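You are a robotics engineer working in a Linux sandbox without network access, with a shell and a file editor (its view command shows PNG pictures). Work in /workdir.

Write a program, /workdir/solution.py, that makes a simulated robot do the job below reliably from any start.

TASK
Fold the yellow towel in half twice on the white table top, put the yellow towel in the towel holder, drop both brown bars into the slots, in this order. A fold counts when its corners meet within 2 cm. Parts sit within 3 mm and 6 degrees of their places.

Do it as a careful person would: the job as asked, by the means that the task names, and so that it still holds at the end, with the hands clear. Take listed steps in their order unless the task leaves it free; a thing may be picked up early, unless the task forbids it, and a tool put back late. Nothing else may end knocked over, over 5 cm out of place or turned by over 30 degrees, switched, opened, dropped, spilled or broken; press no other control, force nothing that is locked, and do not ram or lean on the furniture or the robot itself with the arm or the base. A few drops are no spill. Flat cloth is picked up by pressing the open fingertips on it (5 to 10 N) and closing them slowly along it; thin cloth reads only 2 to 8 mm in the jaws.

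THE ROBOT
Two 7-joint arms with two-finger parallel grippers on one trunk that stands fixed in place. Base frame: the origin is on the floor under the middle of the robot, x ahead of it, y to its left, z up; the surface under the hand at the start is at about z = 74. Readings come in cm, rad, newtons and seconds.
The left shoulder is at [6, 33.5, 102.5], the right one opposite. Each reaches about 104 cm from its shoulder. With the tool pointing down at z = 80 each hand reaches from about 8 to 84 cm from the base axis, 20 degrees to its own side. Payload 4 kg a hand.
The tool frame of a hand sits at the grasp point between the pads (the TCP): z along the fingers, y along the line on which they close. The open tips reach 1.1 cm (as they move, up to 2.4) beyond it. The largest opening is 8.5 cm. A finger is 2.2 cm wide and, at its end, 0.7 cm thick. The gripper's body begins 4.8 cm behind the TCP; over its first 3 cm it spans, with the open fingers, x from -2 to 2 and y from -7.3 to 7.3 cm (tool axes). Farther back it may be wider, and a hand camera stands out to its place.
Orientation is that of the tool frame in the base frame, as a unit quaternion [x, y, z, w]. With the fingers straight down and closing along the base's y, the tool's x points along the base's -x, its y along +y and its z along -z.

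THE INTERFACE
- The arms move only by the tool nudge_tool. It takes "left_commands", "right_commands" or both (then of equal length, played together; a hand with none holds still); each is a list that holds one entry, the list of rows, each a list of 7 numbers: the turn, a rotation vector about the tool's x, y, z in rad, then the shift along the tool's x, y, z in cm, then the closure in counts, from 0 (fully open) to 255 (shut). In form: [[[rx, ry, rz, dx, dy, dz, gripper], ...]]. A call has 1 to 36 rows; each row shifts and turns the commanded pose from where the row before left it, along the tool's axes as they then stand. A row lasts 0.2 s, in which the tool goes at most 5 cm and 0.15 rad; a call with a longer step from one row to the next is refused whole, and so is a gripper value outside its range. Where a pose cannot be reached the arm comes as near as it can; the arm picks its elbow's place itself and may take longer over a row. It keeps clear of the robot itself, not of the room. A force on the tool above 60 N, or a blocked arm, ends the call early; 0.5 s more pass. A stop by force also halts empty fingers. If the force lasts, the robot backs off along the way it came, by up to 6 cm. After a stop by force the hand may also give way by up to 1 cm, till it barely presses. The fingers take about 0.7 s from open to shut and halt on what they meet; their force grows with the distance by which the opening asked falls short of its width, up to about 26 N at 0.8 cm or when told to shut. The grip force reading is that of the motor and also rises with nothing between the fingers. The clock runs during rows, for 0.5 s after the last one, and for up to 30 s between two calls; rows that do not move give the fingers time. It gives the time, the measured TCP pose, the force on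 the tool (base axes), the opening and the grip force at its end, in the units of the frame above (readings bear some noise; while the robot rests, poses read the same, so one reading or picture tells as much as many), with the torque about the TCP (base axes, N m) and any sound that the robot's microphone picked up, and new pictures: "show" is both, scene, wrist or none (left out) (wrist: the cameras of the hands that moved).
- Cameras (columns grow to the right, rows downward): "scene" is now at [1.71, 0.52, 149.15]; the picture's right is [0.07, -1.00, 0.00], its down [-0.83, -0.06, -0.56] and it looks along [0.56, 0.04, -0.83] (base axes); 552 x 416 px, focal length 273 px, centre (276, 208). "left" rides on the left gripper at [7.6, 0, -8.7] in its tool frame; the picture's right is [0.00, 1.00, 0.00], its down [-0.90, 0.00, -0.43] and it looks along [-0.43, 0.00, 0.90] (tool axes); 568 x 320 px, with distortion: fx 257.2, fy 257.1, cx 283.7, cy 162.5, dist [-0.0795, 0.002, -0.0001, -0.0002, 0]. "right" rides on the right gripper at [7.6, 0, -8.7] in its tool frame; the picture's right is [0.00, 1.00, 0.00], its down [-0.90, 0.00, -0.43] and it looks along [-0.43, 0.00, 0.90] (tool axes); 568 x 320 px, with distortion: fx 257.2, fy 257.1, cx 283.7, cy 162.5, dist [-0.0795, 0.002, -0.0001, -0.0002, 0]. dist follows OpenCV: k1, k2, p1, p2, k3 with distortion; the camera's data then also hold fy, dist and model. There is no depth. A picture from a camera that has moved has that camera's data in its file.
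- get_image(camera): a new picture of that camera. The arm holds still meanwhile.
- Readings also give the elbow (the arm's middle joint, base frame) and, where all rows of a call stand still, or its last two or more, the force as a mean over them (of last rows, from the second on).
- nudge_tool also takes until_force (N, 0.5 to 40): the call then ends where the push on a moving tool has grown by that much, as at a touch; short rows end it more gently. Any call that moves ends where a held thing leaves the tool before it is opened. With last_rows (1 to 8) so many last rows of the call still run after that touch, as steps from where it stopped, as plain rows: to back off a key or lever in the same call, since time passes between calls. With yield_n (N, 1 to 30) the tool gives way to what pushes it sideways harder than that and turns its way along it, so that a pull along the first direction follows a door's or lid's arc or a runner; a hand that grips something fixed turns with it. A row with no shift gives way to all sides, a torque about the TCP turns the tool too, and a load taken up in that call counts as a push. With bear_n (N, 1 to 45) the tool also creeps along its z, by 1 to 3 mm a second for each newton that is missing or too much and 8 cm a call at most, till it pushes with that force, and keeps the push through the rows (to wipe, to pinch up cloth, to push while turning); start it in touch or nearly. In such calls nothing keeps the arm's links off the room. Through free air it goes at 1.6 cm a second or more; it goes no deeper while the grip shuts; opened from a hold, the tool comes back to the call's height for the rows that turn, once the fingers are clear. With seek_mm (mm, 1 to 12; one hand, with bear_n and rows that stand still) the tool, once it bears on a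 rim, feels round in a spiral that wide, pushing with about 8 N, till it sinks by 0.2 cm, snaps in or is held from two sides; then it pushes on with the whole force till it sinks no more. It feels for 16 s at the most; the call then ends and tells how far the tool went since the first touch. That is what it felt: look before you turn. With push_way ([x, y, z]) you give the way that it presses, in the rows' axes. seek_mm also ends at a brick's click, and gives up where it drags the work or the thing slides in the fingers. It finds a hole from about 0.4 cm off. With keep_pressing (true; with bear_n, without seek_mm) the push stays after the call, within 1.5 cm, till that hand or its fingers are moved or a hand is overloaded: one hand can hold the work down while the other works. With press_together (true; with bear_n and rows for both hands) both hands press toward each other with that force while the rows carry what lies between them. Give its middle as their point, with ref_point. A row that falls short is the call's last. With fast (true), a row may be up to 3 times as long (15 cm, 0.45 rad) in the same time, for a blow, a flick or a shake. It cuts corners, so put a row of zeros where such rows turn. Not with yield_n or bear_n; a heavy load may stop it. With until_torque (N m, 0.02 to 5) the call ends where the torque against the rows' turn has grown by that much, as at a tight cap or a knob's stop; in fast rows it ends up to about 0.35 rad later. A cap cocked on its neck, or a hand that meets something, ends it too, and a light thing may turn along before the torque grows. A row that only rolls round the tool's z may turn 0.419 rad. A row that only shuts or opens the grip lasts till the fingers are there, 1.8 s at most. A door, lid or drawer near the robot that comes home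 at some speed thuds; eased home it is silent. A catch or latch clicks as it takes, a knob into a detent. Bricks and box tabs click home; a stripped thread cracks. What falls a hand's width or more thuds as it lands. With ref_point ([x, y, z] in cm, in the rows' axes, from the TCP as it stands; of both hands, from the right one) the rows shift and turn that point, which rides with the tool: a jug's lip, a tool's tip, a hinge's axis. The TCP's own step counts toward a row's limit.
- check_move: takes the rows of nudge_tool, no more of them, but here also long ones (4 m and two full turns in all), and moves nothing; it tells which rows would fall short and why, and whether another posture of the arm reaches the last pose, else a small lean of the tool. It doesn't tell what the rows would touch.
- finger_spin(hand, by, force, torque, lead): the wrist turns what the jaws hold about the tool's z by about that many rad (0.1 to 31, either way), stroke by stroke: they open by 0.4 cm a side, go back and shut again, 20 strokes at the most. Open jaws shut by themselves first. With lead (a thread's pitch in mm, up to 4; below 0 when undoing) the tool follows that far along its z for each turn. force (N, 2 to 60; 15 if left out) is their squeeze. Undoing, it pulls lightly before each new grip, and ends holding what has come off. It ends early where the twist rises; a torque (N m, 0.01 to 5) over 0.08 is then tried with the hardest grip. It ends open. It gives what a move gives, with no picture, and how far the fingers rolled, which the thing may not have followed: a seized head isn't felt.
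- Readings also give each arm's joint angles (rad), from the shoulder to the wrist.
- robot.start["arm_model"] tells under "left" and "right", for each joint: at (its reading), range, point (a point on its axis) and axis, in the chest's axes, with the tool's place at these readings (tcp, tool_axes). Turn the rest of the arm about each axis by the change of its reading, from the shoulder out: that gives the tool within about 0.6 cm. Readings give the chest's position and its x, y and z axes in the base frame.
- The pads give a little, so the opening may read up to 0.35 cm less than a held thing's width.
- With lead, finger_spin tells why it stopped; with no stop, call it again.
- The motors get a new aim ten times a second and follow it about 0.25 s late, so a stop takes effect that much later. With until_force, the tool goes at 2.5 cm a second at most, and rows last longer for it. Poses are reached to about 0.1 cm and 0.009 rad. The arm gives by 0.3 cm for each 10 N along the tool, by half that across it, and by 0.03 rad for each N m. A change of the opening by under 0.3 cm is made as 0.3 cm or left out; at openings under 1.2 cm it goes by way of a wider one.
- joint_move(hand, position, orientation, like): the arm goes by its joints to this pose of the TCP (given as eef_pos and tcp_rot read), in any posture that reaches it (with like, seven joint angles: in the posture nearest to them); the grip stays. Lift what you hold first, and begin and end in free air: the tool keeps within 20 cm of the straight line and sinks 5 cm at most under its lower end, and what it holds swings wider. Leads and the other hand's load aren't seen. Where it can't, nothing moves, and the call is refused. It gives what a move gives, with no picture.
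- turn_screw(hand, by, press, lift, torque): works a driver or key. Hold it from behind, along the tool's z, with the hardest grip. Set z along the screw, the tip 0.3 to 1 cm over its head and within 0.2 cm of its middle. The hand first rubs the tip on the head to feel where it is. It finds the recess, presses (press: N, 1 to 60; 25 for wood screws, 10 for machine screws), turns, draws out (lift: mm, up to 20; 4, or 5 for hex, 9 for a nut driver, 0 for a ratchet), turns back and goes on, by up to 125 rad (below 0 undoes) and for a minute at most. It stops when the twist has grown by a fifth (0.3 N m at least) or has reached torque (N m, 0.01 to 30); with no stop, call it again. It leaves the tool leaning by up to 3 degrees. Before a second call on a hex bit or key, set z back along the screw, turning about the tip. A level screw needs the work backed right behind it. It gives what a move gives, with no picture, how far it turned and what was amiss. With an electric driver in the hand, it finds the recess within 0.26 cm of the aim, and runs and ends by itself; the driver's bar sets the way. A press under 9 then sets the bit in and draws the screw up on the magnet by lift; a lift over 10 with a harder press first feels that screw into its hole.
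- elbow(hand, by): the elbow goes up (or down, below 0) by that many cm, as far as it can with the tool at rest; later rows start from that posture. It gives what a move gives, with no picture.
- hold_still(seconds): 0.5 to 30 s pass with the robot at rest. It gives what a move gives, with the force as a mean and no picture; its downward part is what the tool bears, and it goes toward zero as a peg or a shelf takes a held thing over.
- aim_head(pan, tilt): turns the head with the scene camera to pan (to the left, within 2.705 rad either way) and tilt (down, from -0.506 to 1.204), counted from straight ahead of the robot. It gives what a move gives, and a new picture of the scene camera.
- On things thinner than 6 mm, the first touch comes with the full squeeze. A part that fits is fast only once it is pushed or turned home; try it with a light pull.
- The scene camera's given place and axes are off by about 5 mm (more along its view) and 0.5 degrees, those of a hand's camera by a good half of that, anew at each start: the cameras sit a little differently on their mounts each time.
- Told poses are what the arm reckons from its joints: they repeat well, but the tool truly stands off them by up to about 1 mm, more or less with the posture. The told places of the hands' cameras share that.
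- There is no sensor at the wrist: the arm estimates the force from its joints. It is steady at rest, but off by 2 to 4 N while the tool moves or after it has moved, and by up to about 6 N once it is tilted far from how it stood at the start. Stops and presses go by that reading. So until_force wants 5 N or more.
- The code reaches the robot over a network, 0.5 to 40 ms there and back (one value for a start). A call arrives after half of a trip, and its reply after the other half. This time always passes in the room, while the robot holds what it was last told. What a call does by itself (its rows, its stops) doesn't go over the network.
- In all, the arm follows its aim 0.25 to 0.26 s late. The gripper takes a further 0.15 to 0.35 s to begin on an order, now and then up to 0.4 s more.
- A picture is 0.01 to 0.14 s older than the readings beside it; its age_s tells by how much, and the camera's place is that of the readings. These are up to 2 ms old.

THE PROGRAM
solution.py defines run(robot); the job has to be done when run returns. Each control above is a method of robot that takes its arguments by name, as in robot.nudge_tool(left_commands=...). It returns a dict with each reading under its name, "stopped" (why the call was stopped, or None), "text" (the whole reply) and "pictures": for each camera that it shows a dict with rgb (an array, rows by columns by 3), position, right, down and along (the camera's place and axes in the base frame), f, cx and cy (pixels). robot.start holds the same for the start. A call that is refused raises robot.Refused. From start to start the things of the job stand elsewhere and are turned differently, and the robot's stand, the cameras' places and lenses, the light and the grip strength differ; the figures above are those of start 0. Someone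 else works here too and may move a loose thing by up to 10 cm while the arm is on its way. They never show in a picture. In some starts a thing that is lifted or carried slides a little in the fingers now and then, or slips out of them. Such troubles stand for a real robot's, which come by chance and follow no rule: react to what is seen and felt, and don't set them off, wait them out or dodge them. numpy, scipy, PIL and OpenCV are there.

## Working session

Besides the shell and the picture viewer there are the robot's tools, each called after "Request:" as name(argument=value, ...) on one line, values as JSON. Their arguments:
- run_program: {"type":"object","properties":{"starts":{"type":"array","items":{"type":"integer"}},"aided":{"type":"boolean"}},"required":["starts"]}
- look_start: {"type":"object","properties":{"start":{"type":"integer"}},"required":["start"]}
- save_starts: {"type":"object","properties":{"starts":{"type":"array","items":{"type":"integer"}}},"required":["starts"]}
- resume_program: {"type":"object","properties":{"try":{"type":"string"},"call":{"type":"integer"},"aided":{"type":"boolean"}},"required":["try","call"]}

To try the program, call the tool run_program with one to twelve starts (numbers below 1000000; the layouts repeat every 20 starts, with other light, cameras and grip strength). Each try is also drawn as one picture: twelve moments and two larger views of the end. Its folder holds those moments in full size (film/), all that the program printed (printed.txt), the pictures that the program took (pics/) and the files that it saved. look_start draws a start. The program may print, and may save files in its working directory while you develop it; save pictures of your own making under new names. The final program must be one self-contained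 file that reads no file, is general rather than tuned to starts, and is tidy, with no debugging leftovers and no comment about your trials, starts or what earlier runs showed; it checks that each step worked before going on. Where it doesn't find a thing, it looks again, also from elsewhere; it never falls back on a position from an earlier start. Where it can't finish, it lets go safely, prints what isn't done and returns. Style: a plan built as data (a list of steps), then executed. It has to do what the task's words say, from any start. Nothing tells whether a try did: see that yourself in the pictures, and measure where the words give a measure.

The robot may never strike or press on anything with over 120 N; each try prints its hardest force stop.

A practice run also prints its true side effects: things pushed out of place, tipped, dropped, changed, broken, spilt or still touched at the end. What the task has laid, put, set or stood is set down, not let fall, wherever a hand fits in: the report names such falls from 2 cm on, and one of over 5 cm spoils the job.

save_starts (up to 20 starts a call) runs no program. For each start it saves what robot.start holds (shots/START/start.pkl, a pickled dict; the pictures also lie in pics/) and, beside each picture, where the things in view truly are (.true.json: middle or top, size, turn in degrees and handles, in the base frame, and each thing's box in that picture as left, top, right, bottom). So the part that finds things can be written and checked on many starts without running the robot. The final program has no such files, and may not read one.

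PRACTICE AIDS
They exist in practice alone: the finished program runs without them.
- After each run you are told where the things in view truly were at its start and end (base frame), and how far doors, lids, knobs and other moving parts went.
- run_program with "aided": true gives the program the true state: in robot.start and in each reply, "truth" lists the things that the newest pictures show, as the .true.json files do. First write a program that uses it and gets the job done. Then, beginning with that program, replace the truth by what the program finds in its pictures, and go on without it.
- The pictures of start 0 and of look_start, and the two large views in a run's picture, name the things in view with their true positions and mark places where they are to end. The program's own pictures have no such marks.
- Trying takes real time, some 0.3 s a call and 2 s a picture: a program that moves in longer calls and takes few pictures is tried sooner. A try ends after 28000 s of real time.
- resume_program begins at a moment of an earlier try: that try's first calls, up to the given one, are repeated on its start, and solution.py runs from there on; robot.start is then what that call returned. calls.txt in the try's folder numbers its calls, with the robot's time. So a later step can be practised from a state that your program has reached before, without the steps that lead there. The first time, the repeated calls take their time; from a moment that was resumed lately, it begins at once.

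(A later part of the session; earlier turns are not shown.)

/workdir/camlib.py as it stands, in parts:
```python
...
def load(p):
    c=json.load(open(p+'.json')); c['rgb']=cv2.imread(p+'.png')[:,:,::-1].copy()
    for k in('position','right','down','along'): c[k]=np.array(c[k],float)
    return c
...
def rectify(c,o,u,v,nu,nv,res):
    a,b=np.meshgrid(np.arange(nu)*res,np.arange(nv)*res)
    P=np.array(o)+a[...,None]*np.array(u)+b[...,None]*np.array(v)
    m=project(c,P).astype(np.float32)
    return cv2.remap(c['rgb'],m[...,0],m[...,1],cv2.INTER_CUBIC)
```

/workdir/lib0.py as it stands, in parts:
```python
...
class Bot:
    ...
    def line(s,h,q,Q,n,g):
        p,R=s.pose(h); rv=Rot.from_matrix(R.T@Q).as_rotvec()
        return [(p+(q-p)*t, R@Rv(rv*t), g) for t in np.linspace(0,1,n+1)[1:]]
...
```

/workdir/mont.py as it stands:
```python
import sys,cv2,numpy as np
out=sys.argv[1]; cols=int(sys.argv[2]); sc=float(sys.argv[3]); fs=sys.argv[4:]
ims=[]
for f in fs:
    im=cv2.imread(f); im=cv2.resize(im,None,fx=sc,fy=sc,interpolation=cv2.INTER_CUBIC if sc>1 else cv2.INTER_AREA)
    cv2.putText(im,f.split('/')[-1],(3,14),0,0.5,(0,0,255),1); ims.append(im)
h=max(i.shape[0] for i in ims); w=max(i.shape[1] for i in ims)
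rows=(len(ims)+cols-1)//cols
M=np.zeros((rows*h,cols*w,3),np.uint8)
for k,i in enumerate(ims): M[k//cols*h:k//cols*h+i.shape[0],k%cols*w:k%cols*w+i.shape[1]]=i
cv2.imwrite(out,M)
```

```bash
cd /workdir; ls runs/008_start5 runs/008_start5/film runs/008_start5/pics | head -120; cat runs/008_start*/log.txt
```

```text
runs/008_start5:
calls.txt
film
film.png
log.txt
pics
printed.txt
solution.py

runs/008_start5/film:
00_0s.png
01_19s.png
02_25s.png
03_48s.png
04_57s.png
05_69s.png
06_78s.png
07_87s.png
08_98s.png
09_115s.png
10_117s.png
11_120s.png

runs/008_start5/pics:
000_left.json
000_left.png
000_right.json
000_right.png
000_scene.json
000_scene.png
010_left.json
010_left.png
010_right.json
010_right.png
010_scene.json
010_scene.png
011_left.json
011_left.png
011_right.json
011_right.png
012_left.json
012_left.png
012_right.json
012_right.png
014_left.json
014_left.png
014_right.json
014_right.png
017_left.json
017_left.png
017_right.json
017_right.png
017_scene.json
017_scene.png
018_left.json
018_left.png
018_right.json
018_right.png
024_left.json
024_left.png
024_right.json
024_right.png
024_scene.json
024_scene.png
025_left.json
025_left.png
025_right.json
025_right.png
026_left.json
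026_left.png
026_right.json
026_right.png
028_left.json
028_left.png
028_right.json
028_right.png
031_left.json
031_left.png
031_right.json
031_right.png
031_scene.json
031_scene.png
037_left.json
037_left.png
037_right.json
037_right.png
037_scene.json
037_scene.png
038_left.json
038_left.png
038_right.json
038_right.png
039_left.json
039_left.png
039_right.json
039_right.png
041_left.json
041_left.png
041_right.json
041_right.png
044_left.json
044_left.png
044_right.json
044_right.png
044_scene.json
044_scene.png
045_left.json
045_left.png
045_right.json
045_right.png
045_scene.json
045_scene.png
{'p2': [(-0.5, 0), (0.5, 1)], 't2': 40, 'gap': 6, 'off': 2.6, 'f': 10, 'pt': [(-0.5, 0), (2, 5)], 'tt': 0}
closed l:[68.7 -1.6 74.2] g0.24 ey12 r:[41.6 -1.3 74.2] g0.24 ey-18 | [70.3 17.6 74.1] d[[-0.5,-38.2,0.0],[-30.1,-37.9,0.0],[-30.0,0.2,0.0]] top75.7
F1 lift l:[68.5 -1.5 96.5] g0.24 ey16 r:[41.5 -1.3 96.7] g0.24 ey-25 | [70.1 -1.1 77.1] d[[-0.4,-0.7,0.0],[-29.9,-0.5,0.2],[-29.8,-0.2,0.0]] top98.0
F1 over l:[42.  15.8 95.4] g0.24 ey24 r:[ 42.  -11.   95.4] g0.24 ey-33 | [41.8 17.4 76. ] d[[1.4,-0.2,0.0],[0.4,-29.6,0.1],[0.2,-29.9,-0.1]] top96.8
F1 laid l:[63.4 16.  75.4] g0.24 ey19 r:[ 63.3 -10.9  75.3] g0.24 ey-27 | [44.  17.5 74.3] d[[0.5,-0.2,-0.2],[0.8,-29.8,-0.2],[0.0,-30.0,0.0]] top76.7
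F1 up l:[63.4 16.  84.4] g3.56 ey20 r:[ 63.4 -10.9  84.4] g3.52 ey-26 | [44.  17.4 74.2] d[[0.5,-0.1,-0.1],[0.8,-29.7,-0.1],[0.0,-29.9,0.1]] top75.4
closed l:[63.7  2.5 74.2] g0.28 ey16 r:[45.7  2.6 74.3] g0.52 ey-24 | [44.5 16.  74.3] d[[0.5,0.0,-0.2],[0.5,-26.6,-0.2],[0.0,-26.8,0.0]] top76.3
F2 lift l:[63.4  2.6 91.4] g0.28 ey19 r:[45.4  2.5 91.4] g0.52 ey-26 | [43.4  3.  78.1] d[[0.6,-0.1,-0.2],[0.8,-1.1,-0.1],[0.1,-2.2,0.3]] top92.9
F2 over l:[63.  11.1 89.5] g0.28 ey9 r:[44.9 11.1 89.5] g0.48 ey-39 | [42.8 12.2 76.8] d[[0.8,-0.1,-0.7],[1.0,-1.4,-0.9],[0.4,-1.6,-0.8]] top90.8
F2 laid l:[63.  -3.7 75.2] g0.32 ey8 r:[45.  -3.8 75.3] g0.48 ey-38 | [43.   9.7 74.6] d[[0.7,-0.2,-0.2],[0.7,-0.4,-0.4],[0.2,-1.4,-0.5]] top76.8
F2 up l:[63.1 -3.7 84.1] g3.52 ey8 r:[45.1 -3.9 84.3] g3.48 ey-41 | [43.   9.8 74.6] d[[0.7,-0.2,-0.2],[0.7,-0.5,-0.4],[0.2,-1.5,-0.5]] top75.9
closed l:[63.1 -3.1 74.3] g0.4 ey15 r:[45.2 -2.7 74.4] g0.68 ey-27 | [43.5  7.4 74.6] d[[0.5,0.1,-0.2],[0.3,-0.1,-0.4],[0.0,-0.8,-0.5]] top77.4
T lift l:[63.  -2.6 96.2] g0.4 ey17 r:[44.9 -2.7 96.5] g0.64 ey-30 | [43.3 -1.1 86.6] d[[0.4,0.0,-0.3],[-0.6,-0.6,-0.1],[0.8,-2.3,-2.3]] top99.4
T over l:[62.8 45.9 87.7] g0.4 ey45 r:[45.2 46.  87.7] g0.64 ey-3 | [43.7 48.1 78. ] d[[0.2,-0.5,0.0],[-0.7,-2.2,-0.5],[1.0,-1.9,-2.2]] top90.6
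T laid l:[63.1 31.3 76.2] g0.4 ey37 r:[45.  31.2 75.9] g0.64 ey-7 | [43.4 41.7 75.4] d[[0.4,0.1,-0.1],[-0.8,-0.4,-0.5],[0.6,1.1,-0.5]] top78.8
T up l:[63.1 31.3 85.1] g5.52 ey37 r:[44.9 31.3 84.9] g5.52 ey-7 | [43.5 41.8 75.4] d[[0.4,0.1,-0.1],[-0.8,-0.4,-0.5],[0.5,1.0,-0.5]] top77.7
end l:[49.  33.5 93.7] g8.52 ey44 r:[ 44.8 -20.1  95.7] g8.52 ey-42 | [43.5 41.8 75.4] d[[0.4,0.1,-0.1],[-0.8,-0.4,-0.5],[0.5,1.0,-0.5]] top77.7
{'p2': [(-0.5, 0), (2, 5)], 't2': 40, 'gap': 8.4, 'off': 4.9, 'f': 15, 'pt': [(-0.5, 0), (2, 5)], 'tt': 0}
closed l:[58.6 -6.5 74.2] g0.27 ey7 r:[31.6 -6.4 74.2] g0.32 ey-22 | [60.2 12.6 74.1] d[[-0.6,-38.3,0.0],[-30.3,-37.6,0.0],[-30.0,0.2,0.0]] top75.6
F1 lift l:[58.5 -6.5 96.6] g0.27 ey11 r:[31.5 -6.4 96.7] g0.27 ey-33 | [59.8 -6.2 77. ] d[[-0.4,-1.4,0.0],[-29.9,-0.4,0.7],[-29.5,3.4,0.8]] top98.0
F1 over l:[32.  10.9 95.3] g0.27 ey26 r:[ 32.1 -16.   95.5] g0.27 ey-41 | [30.7 12.2 75.8] d[[1.6,-0.3,-0.1],[1.1,-29.7,0.6],[-1.9,-29.5,0.8]] top96.7
F1 laid l:[53.4 11.  75.3] g0.27 ey13 r:[ 53.4 -15.9  75.3] g0.27 ey-38 | [33.9 12.3 74.2] d[[0.7,-0.3,-0.1],[1.5,-29.9,-0.1],[0.2,-30.0,-0.1]] top76.5
F1 up l:[53.4 11.  84.4] g3.51 ey14 r:[ 53.5 -16.   84.4] g3.48 ey-38 | [33.9 12.3 74.2] d[[0.6,-0.3,-0.1],[1.5,-29.9,-0.1],[0.2,-30.0,-0.1]] top75.6
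closed l:[53.8 -2.5 74.2] g0.32 ey10 r:[35.9 -2.7 74.3] g0.73 ey-29 | [34.2 10.8 74.2] d[[0.6,-0.3,-0.1],[1.2,-26.8,-0.1],[0.2,-26.9,0.0]] top76.5
F2 lift l:[53.6 -2.3 91.6] g0.32 ey14 r:[35.5 -2.7 91.6] g0.49 ey-33 | [33.8 -2.5 78.1] d[[0.8,-0.5,-0.3],[1.1,-1.2,-0.3],[-0.1,-1.2,0.0]] top93.0
F2 over l:[53.   8.6 89.5] g0.27 ey5 r:[35.   8.6 89.5] g0.49 ey-41 | [33.1  9.7 76.6] d[[1.0,-0.1,-0.8],[1.0,-0.9,-0.8],[-0.2,-0.9,-0.7]] top90.7
F2 laid l:[53.  -8.8 75.3] g0.27 ey2 r:[35.1 -8.9 75.2] g0.49 ey-44 | [32.8  4.5 74.6] d[[1.0,0.3,-0.2],[1.0,0.0,-0.4],[0.0,-1.2,-0.5]] top77.1
F2 up l:[52.9 -8.9 84.2] g3.48 ey3 r:[35.1 -8.9 84.2] g3.48 ey-48 | [32.8  4.6 74.6] d[[1.0,0.2,-0.2],[1.0,0.0,-0.4],[0.0,-1.2,-0.5]] top77.0
closed l:[53.1 -5.7 74.3] g0.43 ey9 r:[35.2 -5.2 74.5] g1.24 ey-30 | [33.  1. 75.] d[[1.1,1.2,-0.6],[0.9,0.9,-0.8],[0.0,-0.2,-0.9]] top77.9
T lift l:[53. -5. 96.] g0.43 ey13 r:[35.  -5.6 96.4] g1.11 ey-36 | [32.6 -4.5 90.6] d[[1.2,-0.4,-1.8],[1.0,-0.7,-1.8],[0.8,-0.7,-3.0]] top99.6
T over l:[53.2 40.8 85.4] g0.41 ey42 r:[35.1 40.9 85.6] g1.11 ey-1 | [33.  43.6 80.3] d[[0.9,-0.4,-1.1],[1.1,-1.5,-0.3],[1.4,-1.1,-0.6]] top88.7
T laid l:[53.  28.6 76.1] g0.41 ey34 r:[35.  28.4 76. ] g1.11 ey-10 | [32.7 34.6 75.3] d[[1.1,1.5,0.1],[0.9,1.2,-0.2],[0.9,2.5,-0.3]] top79.3
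T up l:[53.  28.6 85.1] g5.51 ey36 r:[35.  28.5 85. ] g5.51 ey-11 | [32.7 34.9 75.4] d[[1.1,1.4,0.0],[0.9,1.1,-0.3],[1.0,2.3,-0.3]] top79.0
end l:[39.  28.5 93.6] g8.53 ey39 r:[ 44.9 -20.   95.6] g8.53 ey-47 | [32.7 34.9 75.4] d[[1.1,1.4,0.0],[0.9,1.1,-0.3],[1.0,2.3,-0.3]] top79.0
{'p2': [(-2, 0), (6, 11)], 't2': 0, 'gap': 5.5, 'off': 3.4, 'f': 10, 'pt': [(-0.5, 0), (2, 5)], 'tt': 0}
closed l:[63.7  3.4 74.1] g0.25 ey12 r:[36.7  3.7 74.1] g0.25 ey-15 | [65.3 22.6 74.1] d[[-0.5,-38.3,0.0],[-30.1,-37.9,0.0],[-30.0,0.2,0.0]] top75.8
F1 lift l:[63.4  3.4 96.4] g0.25 ey17 r:[36.4  3.5 96.5] g0.25 ey-23 | [64.8  3.  77. ] d[[-0.3,-0.6,0.0],[-29.7,0.0,0.2],[-29.8,0.2,0.0]] top97.9
F1 over l:[37.1 21.  95.5] g0.25 ey29 r:[37.  -6.  95.4] g0.25 ey-31 | [36.8 22.4 76. ] d[[1.2,-0.1,0.0],[0.1,-29.4,0.1],[-0.1,-29.9,-0.1]] top96.8
F1 laid l:[58.3 21.1 75.2] g0.25 ey22 r:[58.4 -5.9 75.3] g0.25 ey-26 | [39.  22.4 74.3] d[[0.3,-0.1,-0.2],[0.8,-29.6,-0.2],[0.1,-29.9,0.0]] top76.6
F1 up l:[58.3 21.2 84.3] g3.55 ey22 r:[58.4 -5.9 84.3] g3.55 ey-25 | [39.  22.4 74.3] d[[0.3,-0.1,-0.2],[0.8,-29.6,-0.2],[0.1,-29.9,0.0]] top75.3
closed l:[58.6  7.5 74.2] g0.32 ey19 r:[40.7  7.6 74.2] g0.36 ey-20 | [39.9 20.8 74.2] d[[0.3,0.1,-0.1],[-0.1,-26.2,-0.1],[-0.5,-26.5,0.1]] top76.2
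F2 lift l:[58.4  7.8 91.4] g0.32 ey21 r:[40.4  7.4 91.5] g0.36 ey-23 | [39.7  9.5 78.5] d[[0.1,-0.5,-0.5],[-0.3,-2.6,-0.4],[-0.9,-3.2,-0.2]] top93.0
F2 over l:[58.1 20.3 91. ] g0.32 ey32 r:[40.1 20.4 90.8] g0.36 ey-10 | [39.5 22.3 77.8] d[[0.1,-0.5,-0.4],[-0.3,-3.5,-0.3],[-0.9,-3.7,-0.1]] top92.6
F2 laid l:[58.   1.2 75.3] g0.32 ey12 r:[39.9  1.2 75.3] g0.36 ey-32 | [39.4 14.5 74.6] d[[0.1,0.2,-0.1],[-0.5,-0.7,-0.4],[-1.2,-1.3,-0.5]] top76.8
F2 up l:[58.   1.2 84.3] g3.51 ey13 r:[39.8  1.2 84.3] g3.55 ey-35 | [39.4 14.5 74.6] d[[0.1,0.2,-0.2],[-0.5,-0.7,-0.4],[-1.2,-1.3,-0.5]] top75.9
closed l:[58.   2.5 74.4] g0.51 ey19 r:[40.3  3.1 74.4] g1.08 ey-23 | [40.  12.5 74.6] d[[0.4,1.4,-0.1],[-0.5,0.8,-0.4],[-1.2,0.2,-0.5]] top77.1
T lift l:[57.9  3.1 96.3] g0.51 ey22 r:[39.9  2.7 96.4] g0.65 ey-28 | [39.5  4.3 87.9] d[[0.6,-0.1,-1.8],[0.5,-0.6,-2.2],[0.3,-0.6,-2.9]] top98.8
T over l:[58.2 50.9 86.9] g0.51 ey45 r:[40.1 50.9 86.8] g0.61 ey-0 | [39.9 53.8 79.2] d[[0.6,0.1,-1.9],[0.4,-0.6,0.2],[0.6,-2.4,-2.8]] top89.3
T laid l:[58.  37.2 76. ] g0.51 ey38 r:[39.9 37.2 76.2] g0.61 ey-2 | [39.5 46.1 75.5] d[[0.6,1.8,-0.1],[0.0,1.9,-0.4],[0.2,2.1,-0.5]] top78.5
T up l:[58.1 37.2 85. ] g5.53 ey38 r:[39.9 37.1 85. ] g5.53 ey-2 | [39.5 46.3 75.5] d[[0.6,1.7,-0.1],[0.0,1.7,-0.4],[0.2,1.9,-0.5]] top78.8
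end l:[44.1 38.4 93.7] g8.51 ey42 r:[ 45.  -20.   95.5] g8.51 ey-46 | [39.5 46.3 75.5] d[[0.6,1.7,-0.1],[0.0,1.7,-0.4],[0.2,1.9,-0.5]] top78.8
{'p2': [(-0.5, 0), (2, 5)], 't2': 0, 'gap': 7, 'off': 4.2, 'f': 10, 'pt': [(-0.5, 0), (2, 5)], 'tt': 0}
closed l:[63.6 -1.6 74.2] g0.28 ey10 r:[36.6 -1.4 74.2] g0.25 ey-18 | [65.2 17.5 74.1] d[[-0.6,-38.3,0.0],[-30.2,-37.6,0.0],[-30.0,0.3,0.0]] top75.7
F1 lift l:[63.5 -1.4 96.5] g0.28 ey13 r:[36.5 -1.6 96.7] g0.25 ey-27 | [64.9 -1.4 76.9] d[[-0.5,-1.1,0.1],[-29.9,-1.0,0.6],[-30.0,-0.8,0.3]] top98.0
F1 over l:[37.  16.  95.4] g0.28 ey24 r:[ 37.  -11.   95.5] g0.25 ey-35 | [36.3 17.4 75.9] d[[1.1,-0.4,0.0],[0.8,-29.7,0.6],[0.6,-29.9,0.0]] top96.7
F1 laid l:[58.4 16.  75.4] g0.28 ey15 r:[ 58.3 -11.1  75.3] g0.25 ey-30 | [39.  17.2 74.2] d[[0.7,-0.4,-0.1],[1.8,-29.9,-0.1],[0.4,-30.0,-0.1]] top76.6
F1 up l:[58.4 16.  84.4] g3.55 ey16 r:[ 58.4 -11.2  84.3] g3.52 ey-30 | [39.  17.2 74.2] d[[0.7,-0.4,-0.1],[1.8,-29.9,-0.1],[0.4,-30.0,-0.1]] top75.5
closed l:[59.   2.5 74.2] g0.45 ey12 r:[41.   2.3 74.3] g0.45 ey-24 | [39.1 15.8 74.2] d[[0.7,-0.3,-0.1],[1.5,-26.8,-0.1],[0.2,-26.7,-0.1]] top76.1
F2 lift l:[58.8  2.8 91.5] g0.45 ey18 r:[41.   2.1 91.6] g0.45 ey-28 | [39.   2.6 78.2] d[[0.7,-0.4,-0.2],[1.0,-0.9,-0.2],[0.0,-1.8,0.0]] top93.0
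F2 over l:[58.  13.6 89.4] g0.45 ey26 r:[39.9 13.7 89.6] g0.45 ey-17 | [38.  14.3 76.1] d[[0.8,-0.3,-0.1],[1.1,-1.4,-0.1],[0.0,-1.6,0.0]] top91.0
F2 laid l:[57.9 -3.7 75.2] g0.45 ey8 r:[40.1 -3.8 75.4] g0.45 ey-37 | [38.1  9.7 74.4] d[[0.8,-0.1,-0.1],[1.0,-0.4,-0.3],[0.1,-1.8,-0.3]] top76.8
F2 up l:[58.  -3.9 84.2] g3.52 ey8 r:[40.1 -3.9 84.2] g3.52 ey-40 | [38.2  9.8 74.4] d[[0.7,-0.2,-0.1],[0.9,-0.5,-0.3],[0.0,-1.9,-0.3]] top76.7
closed l:[58.1 -1.4 74.3] g0.88 ey15 r:[40.2 -0.9 74.4] g1.12 ey-27 | [38.4  7.  74.5] d[[0.6,-0.1,-0.2],[0.7,-0.4,-0.4],[-0.2,-2.0,-0.4]] top77.6
T lift l:[58.  -1.2 96.3] g0.8 ey17 r:[39.9 -1.5 96.4] g1.05 ey-32 | [37.7 -0.2 89. ] d[[0.4,-0.3,0.0],[0.5,-0.9,0.1],[0.5,-1.4,1.1]] top99.4
T over l:[58.  45.8 86.1] g0.75 ey44 r:[40.1 45.9 86.2] g1.07 ey-2 | [37.7 49.5 79.9] d[[0.4,-0.4,-0.3],[0.6,-0.8,-0.5],[0.8,-2.2,-0.1]] top89.0
T laid l:[57.9 32.8 76. ] g0.75 ey36 r:[40.  32.8 76. ] g1.07 ey-6 | [37.8 40.6 75.3] d[[0.4,0.0,-0.1],[0.4,-0.2,-0.4],[-0.5,-1.9,-0.4]] top78.9
T up l:[58.  32.8 85. ] g5.47 ey37 r:[39.8 32.8 85. ] g5.55 ey-7 | [37.8 40.8 75.3] d[[0.4,-0.1,-0.1],[0.4,-0.3,-0.4],[-0.5,-2.0,-0.4]] top79.0
end l:[44.  33.6 93.6] g8.53 ey41 r:[ 44.8 -20.   95.7] g8.53 ey-46 | [37.8 40.8 75.3] d[[0.4,-0.1,-0.1],[0.4,-0.3,-0.4],[-0.5,-2.0,-0.4]] top79.0
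```

View /workdir/start0/pics/000_scene.png

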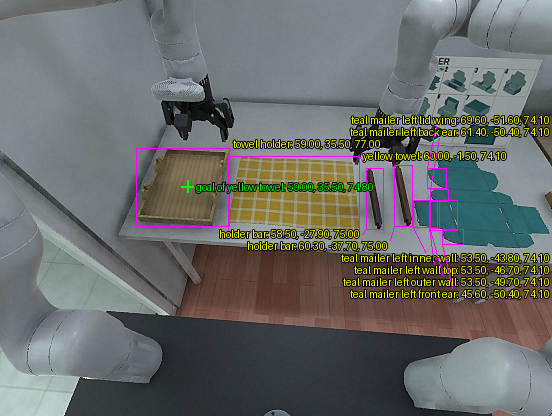

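```bash
cd /workdir; python3 mont.py v/a.png 4 0.9 runs/008_start{11,4,5,6}/pics/045_left.png runs/008_start{11,4,5,6}/pics/031_left.png runs/008_start{11,4,5,6}/pics/037_left.png runs/008_start{11,4,5,6}/pics/038_right.png; ls runs/008_start11/pics | tail -8
```

```text
044_scene.json
044_scene.png
045_left.json
045_left.png
045_right.json
045_right.png
045_scene.json
045_scene.png
```

View /workdir/v/a.png

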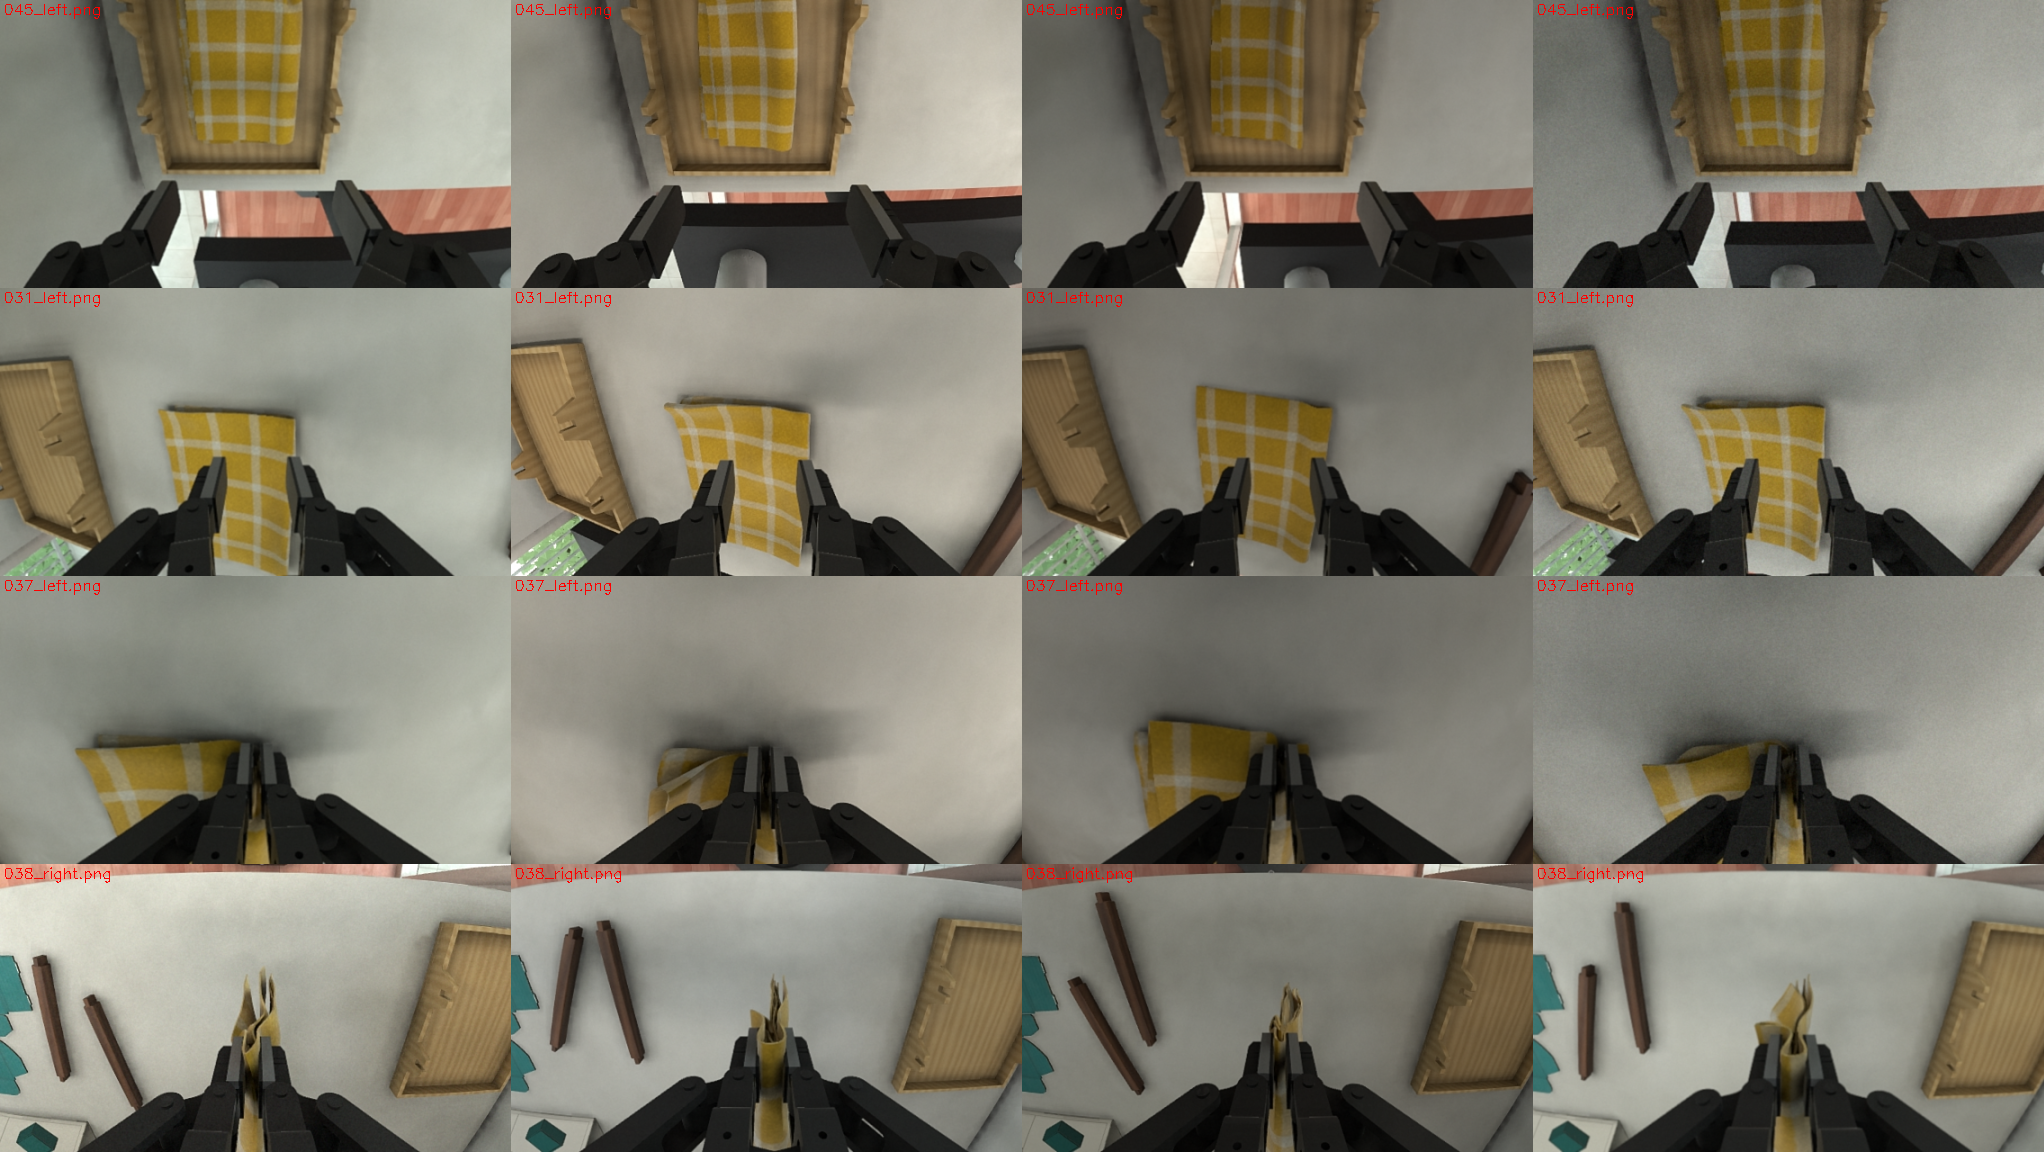

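View /workdir/runs/008_start11/film.png

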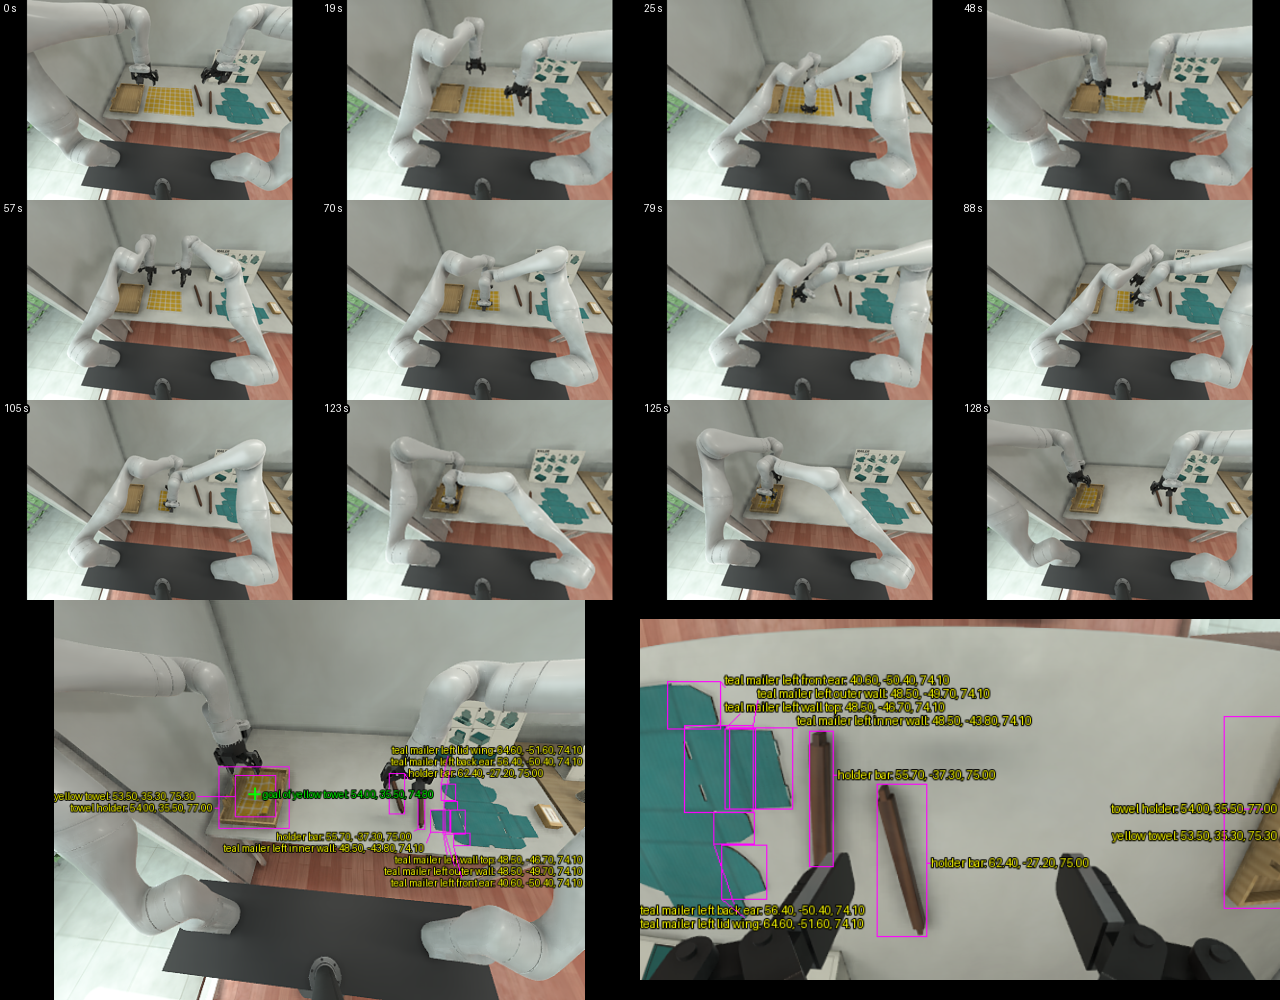

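```bash
cd /workdir; ls shots/0 shots/0/pics; python3 - <<'E'
import json,glob,numpy as np
for s in range(20):
    T={}
    for f in glob.glob(f'shots/{s}/pics/*.true.json'):
        for t in json.load(open(f)) if isinstance(json.load(open(f)),list) else json.load(open(f)).get('things',[]):
            T.setdefault(t['name'],{})[tuple(t.get('centre',t.get('top',[0])))]=t
    h=list(T['towel holder'].values())[0]; w=list(T['yellow towel'].values())[0]
    c=np.array(w['own_corners'])
    print(s,h['centre'][:2],w['centre'][:2],w.get('top_z'),'yaw %.0f'%np.degrees(np.arctan2(*(c[0]-c[1])[[1,0]])),np.round([np.linalg.norm(c[i]-c[(i+1)%4]) for i in range(4)],1),[(b['centre'][:2],b.get('turn_deg',b.get('turn'))) for b in T['holder bar'].values()])
print(w); print(h); print(list(T['holder bar'].values())[0])
E
```

```text
shots/0:
pics
start.pkl

shots/0/pics:
000_left.json
000_left.png
000_left.true.json
000_right.json
000_right.png
000_right.true.json
000_scene.json
000_scene.png
000_scene.true.jsonTraceback (most recent call last):
  File "<stdin>", line 9, in <module>
KeyError: 'centre'
```

```bash
cd /workdir; cat > truthlib.py <<'E'
import json,glob,numpy as np
def truth(s):
    T={}
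    for f in sorted(glob.glob(f'shots/{s}/pics/*.true.json')):
        j=json.load(open(f))
        for t in (j if isinstance(j,list) else j.get('things',[])):
            if 'centre' in t: T.setdefault(t['name'],{})[tuple(t['centre'])]=t
    return {k:list(v.values()) for k,v in T.items()}
E
python3 - <<'E'
from truthlib import *
for s in range(20):
    T=truth(s); h=T['towel holder'][0]; w=T['yellow towel'][0]
    c=np.array(w['own_corners'])
    print(s,h['centre'][:2],w['centre'][:2],w.get('top_z'),'yaw %.0f'%np.degrees(np.arctan2(*(c[0]-c[1])[[1,0]])),np.round([np.linalg.norm(c[i]-c[(i+1)%4]) for i in range(4)],1),[(b['centre'][:2],b.get('turn_deg',b.get('turn'))) for b in T['holder bar']])
print(w); print(h); print(T['holder bar'][0])
E
```

```text
0 [59.0, 35.5] [60.0, -1.5] 75.0 yaw 0 [29.2 41.4 29.3 41.7] [([58.5, -27.9], None), ([60.3, -37.7], None)]
1 [39.0, 30.5] [43.3, -4.2] 75.0 yaw 4 [29.3 41.4 29.2 41.7] [([51.8, -33.0], None), ([38.9, -39.4], None)]
2 [39.0, 35.5] [40.0, -1.5] 75.0 yaw 0 [29.2 41.4 29.3 41.7] [([54.0, -26.9], None), ([37.5, -38.5], None)]
3 [54.0, 40.5] [60.8, 4.1] 75.0 yaw 11 [29.3 41.4 29.2 41.7] [([55.6, -23.9], None), ([51.8, -32.0], None)]
4 [44.0, 30.5] [45.0, -6.5] 75.0 yaw 0 [29.3 41.4 29.3 41.7] [([41.3, -28.9], None), ([40.6, -39.3], None)]
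5 [49.0, 40.5] [50.0, 3.5] 75.0 yaw 0 [29.3 41.4 29.3 41.7] [([42.3, -20.3], None), ([54.1, -27.4], None)]
6 [49.0, 35.5] [50.0, -1.5] 75.0 yaw 0 [29.2 41.4 29.3 41.7] [([43.8, -25.8], None), ([51.7, -37.3], None)]
7 [54.0, 25.5] [53.7, -10.5] 75.0 yaw -2 [29.2 41.4 29.3 41.7] [([57.7, -40.4], None), ([55.8, -47.4], None)]
8 [44.0, 30.5] [45.0, -6.5] 75.0 yaw 0 [29.2 41.4 29.3 41.7] [([45.9, -32.8], None), ([51.3, -44.0], None)]
9 [44.0, 30.5] [43.0, -4.9] 75.0 yaw 0 [29.3 41.4 29.3 41.7] [([38.5, -34.3], None), ([43.5, -41.4], None)]
10 [49.0, 25.5] [49.3, -10.2] 75.0 yaw 4 [29.3 41.4 29.3 41.7] [([46.4, -37.8], None), ([46.1, -45.5], None)]
11 [54.0, 35.5] [55.0, -1.5] 75.0 yaw 0 [29.2 41.4 29.3 41.7] [([62.4, -27.2], None), ([55.7, -37.3], None)]
12 [54.0, 40.5] [55.0, 3.5] 75.0 yaw 0 [29.3 41.4 29.3 41.7] [([62.2, -23.7], None), ([50.9, -30.8], None)]
13 [49.0, 30.5] [55.1, -5.0] 75.0 yaw -4 [29.3 41.4 29.3 41.7] [([43.9, -32.1], None), ([52.3, -42.3], None)]
14 [49.0, 35.5] [55.0, -1.2] 75.0 yaw -7 [29.3 41.4 29.3 41.6] [([47.3, -28.1], None), ([59.0, -37.7], None)]
15 [49.0, 40.5] [53.8, 6.5] 75.0 yaw 0 [29.2 41.4 29.3 41.7] [([49.8, -19.5], None), ([53.5, -28.3], None)]
16 [44.0, 35.5] [43.5, 0.1] 75.0 yaw 0 [29.3 41.3 29.3 41.7] [([53.2, -25.1], None), ([56.6, -37.9], None)]
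17 [44.0, 35.5] [51.5, -1.2] 75.0 yaw 13 [29.1 41.3 29.3 41.6] [([52.3, -28.3], None), ([44.3, -38.2], None)]
18 [39.0, 40.5] [38.2, 4.9] 75.0 yaw -6 [29.3 41.3 29.3 41.7] [([48.7, -23.0], None), ([47.7, -30.1], None)]
19 [54.0, 30.5] [51.5, -7.7] 75.0 yaw 5 [29.3 41.3 29.3 41.7] [([63.5, -36.1], None), ([63.6, -43.4], None)]
{'name': 'yellow towel', 'centre': [51.5, -7.7, 74.1], 'corners': [[35.2, 11.8, 74.1], [38.6, -29.4, 74.1], [67.8, -27.3, 74.1], [64.4, 14.3, 74.1]], 'top_z': 75.0, 'own_corners': [[64.4, 14.3, 74.1], [35.2, 11.8, 74.1], [38.6, -29.4, 74.1], [67.8, -27.3, 74.1]], 'lies_open': 1.0, 'box': [235, 180, 364, 257]}
{'name': 'towel holder', 'centre': [54.0, 30.5, 77.0], 'size': [23.6, 30.6, 6.0], 'yaw': -90.0, 'tilt': 0, 'foot_top_z': [74.0, 80.0], 'box': [138, 170, 226, 247]}
{'name': 'holder bar', 'centre': [63.5, -36.1, 75.0], 'size': [24.2, 1.8, 2.0], 'yaw': 171.0, 'tilt': 0, 'foot_top_z': [74.0, 76.0], 'box': [365, 163, 374, 216]}
```

```bash
cd /workdir; python3 - <<'E'
from truthlib import *
from camlib import *
ims=[]
for s in (0,3,5,11,12,14,15,17):
    T=truth(s); w=T['yellow towel'][0]; c=np.array(w['own_corners']); m=c.mean(0); m[2]=74.1
    u=c[0]-c[1]+c[3]-c[2]; u/=np.linalg.norm(u); v=np.cross([0,0,1],u)
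    cam=load(f'shots/{s}/pics/000_scene')
    im=rectify(cam,m+u*18+v*24,-v,-u,480,360,0.1)[:,:,::-1].copy()
    cv2.line(im,(240,0),(240,30),(0,0,255)); cv2.line(im,(0,180),(30,180),(0,0,255)); cv2.putText(im,str(s),(3,14),0,0.6,(0,0,255),2)
    ims.append(im)
cv2.imwrite('v/a.png',np.vstack([np.hstack(ims[:4]),np.hstack(ims[4:])]))
E
```

```text
(no output)
```

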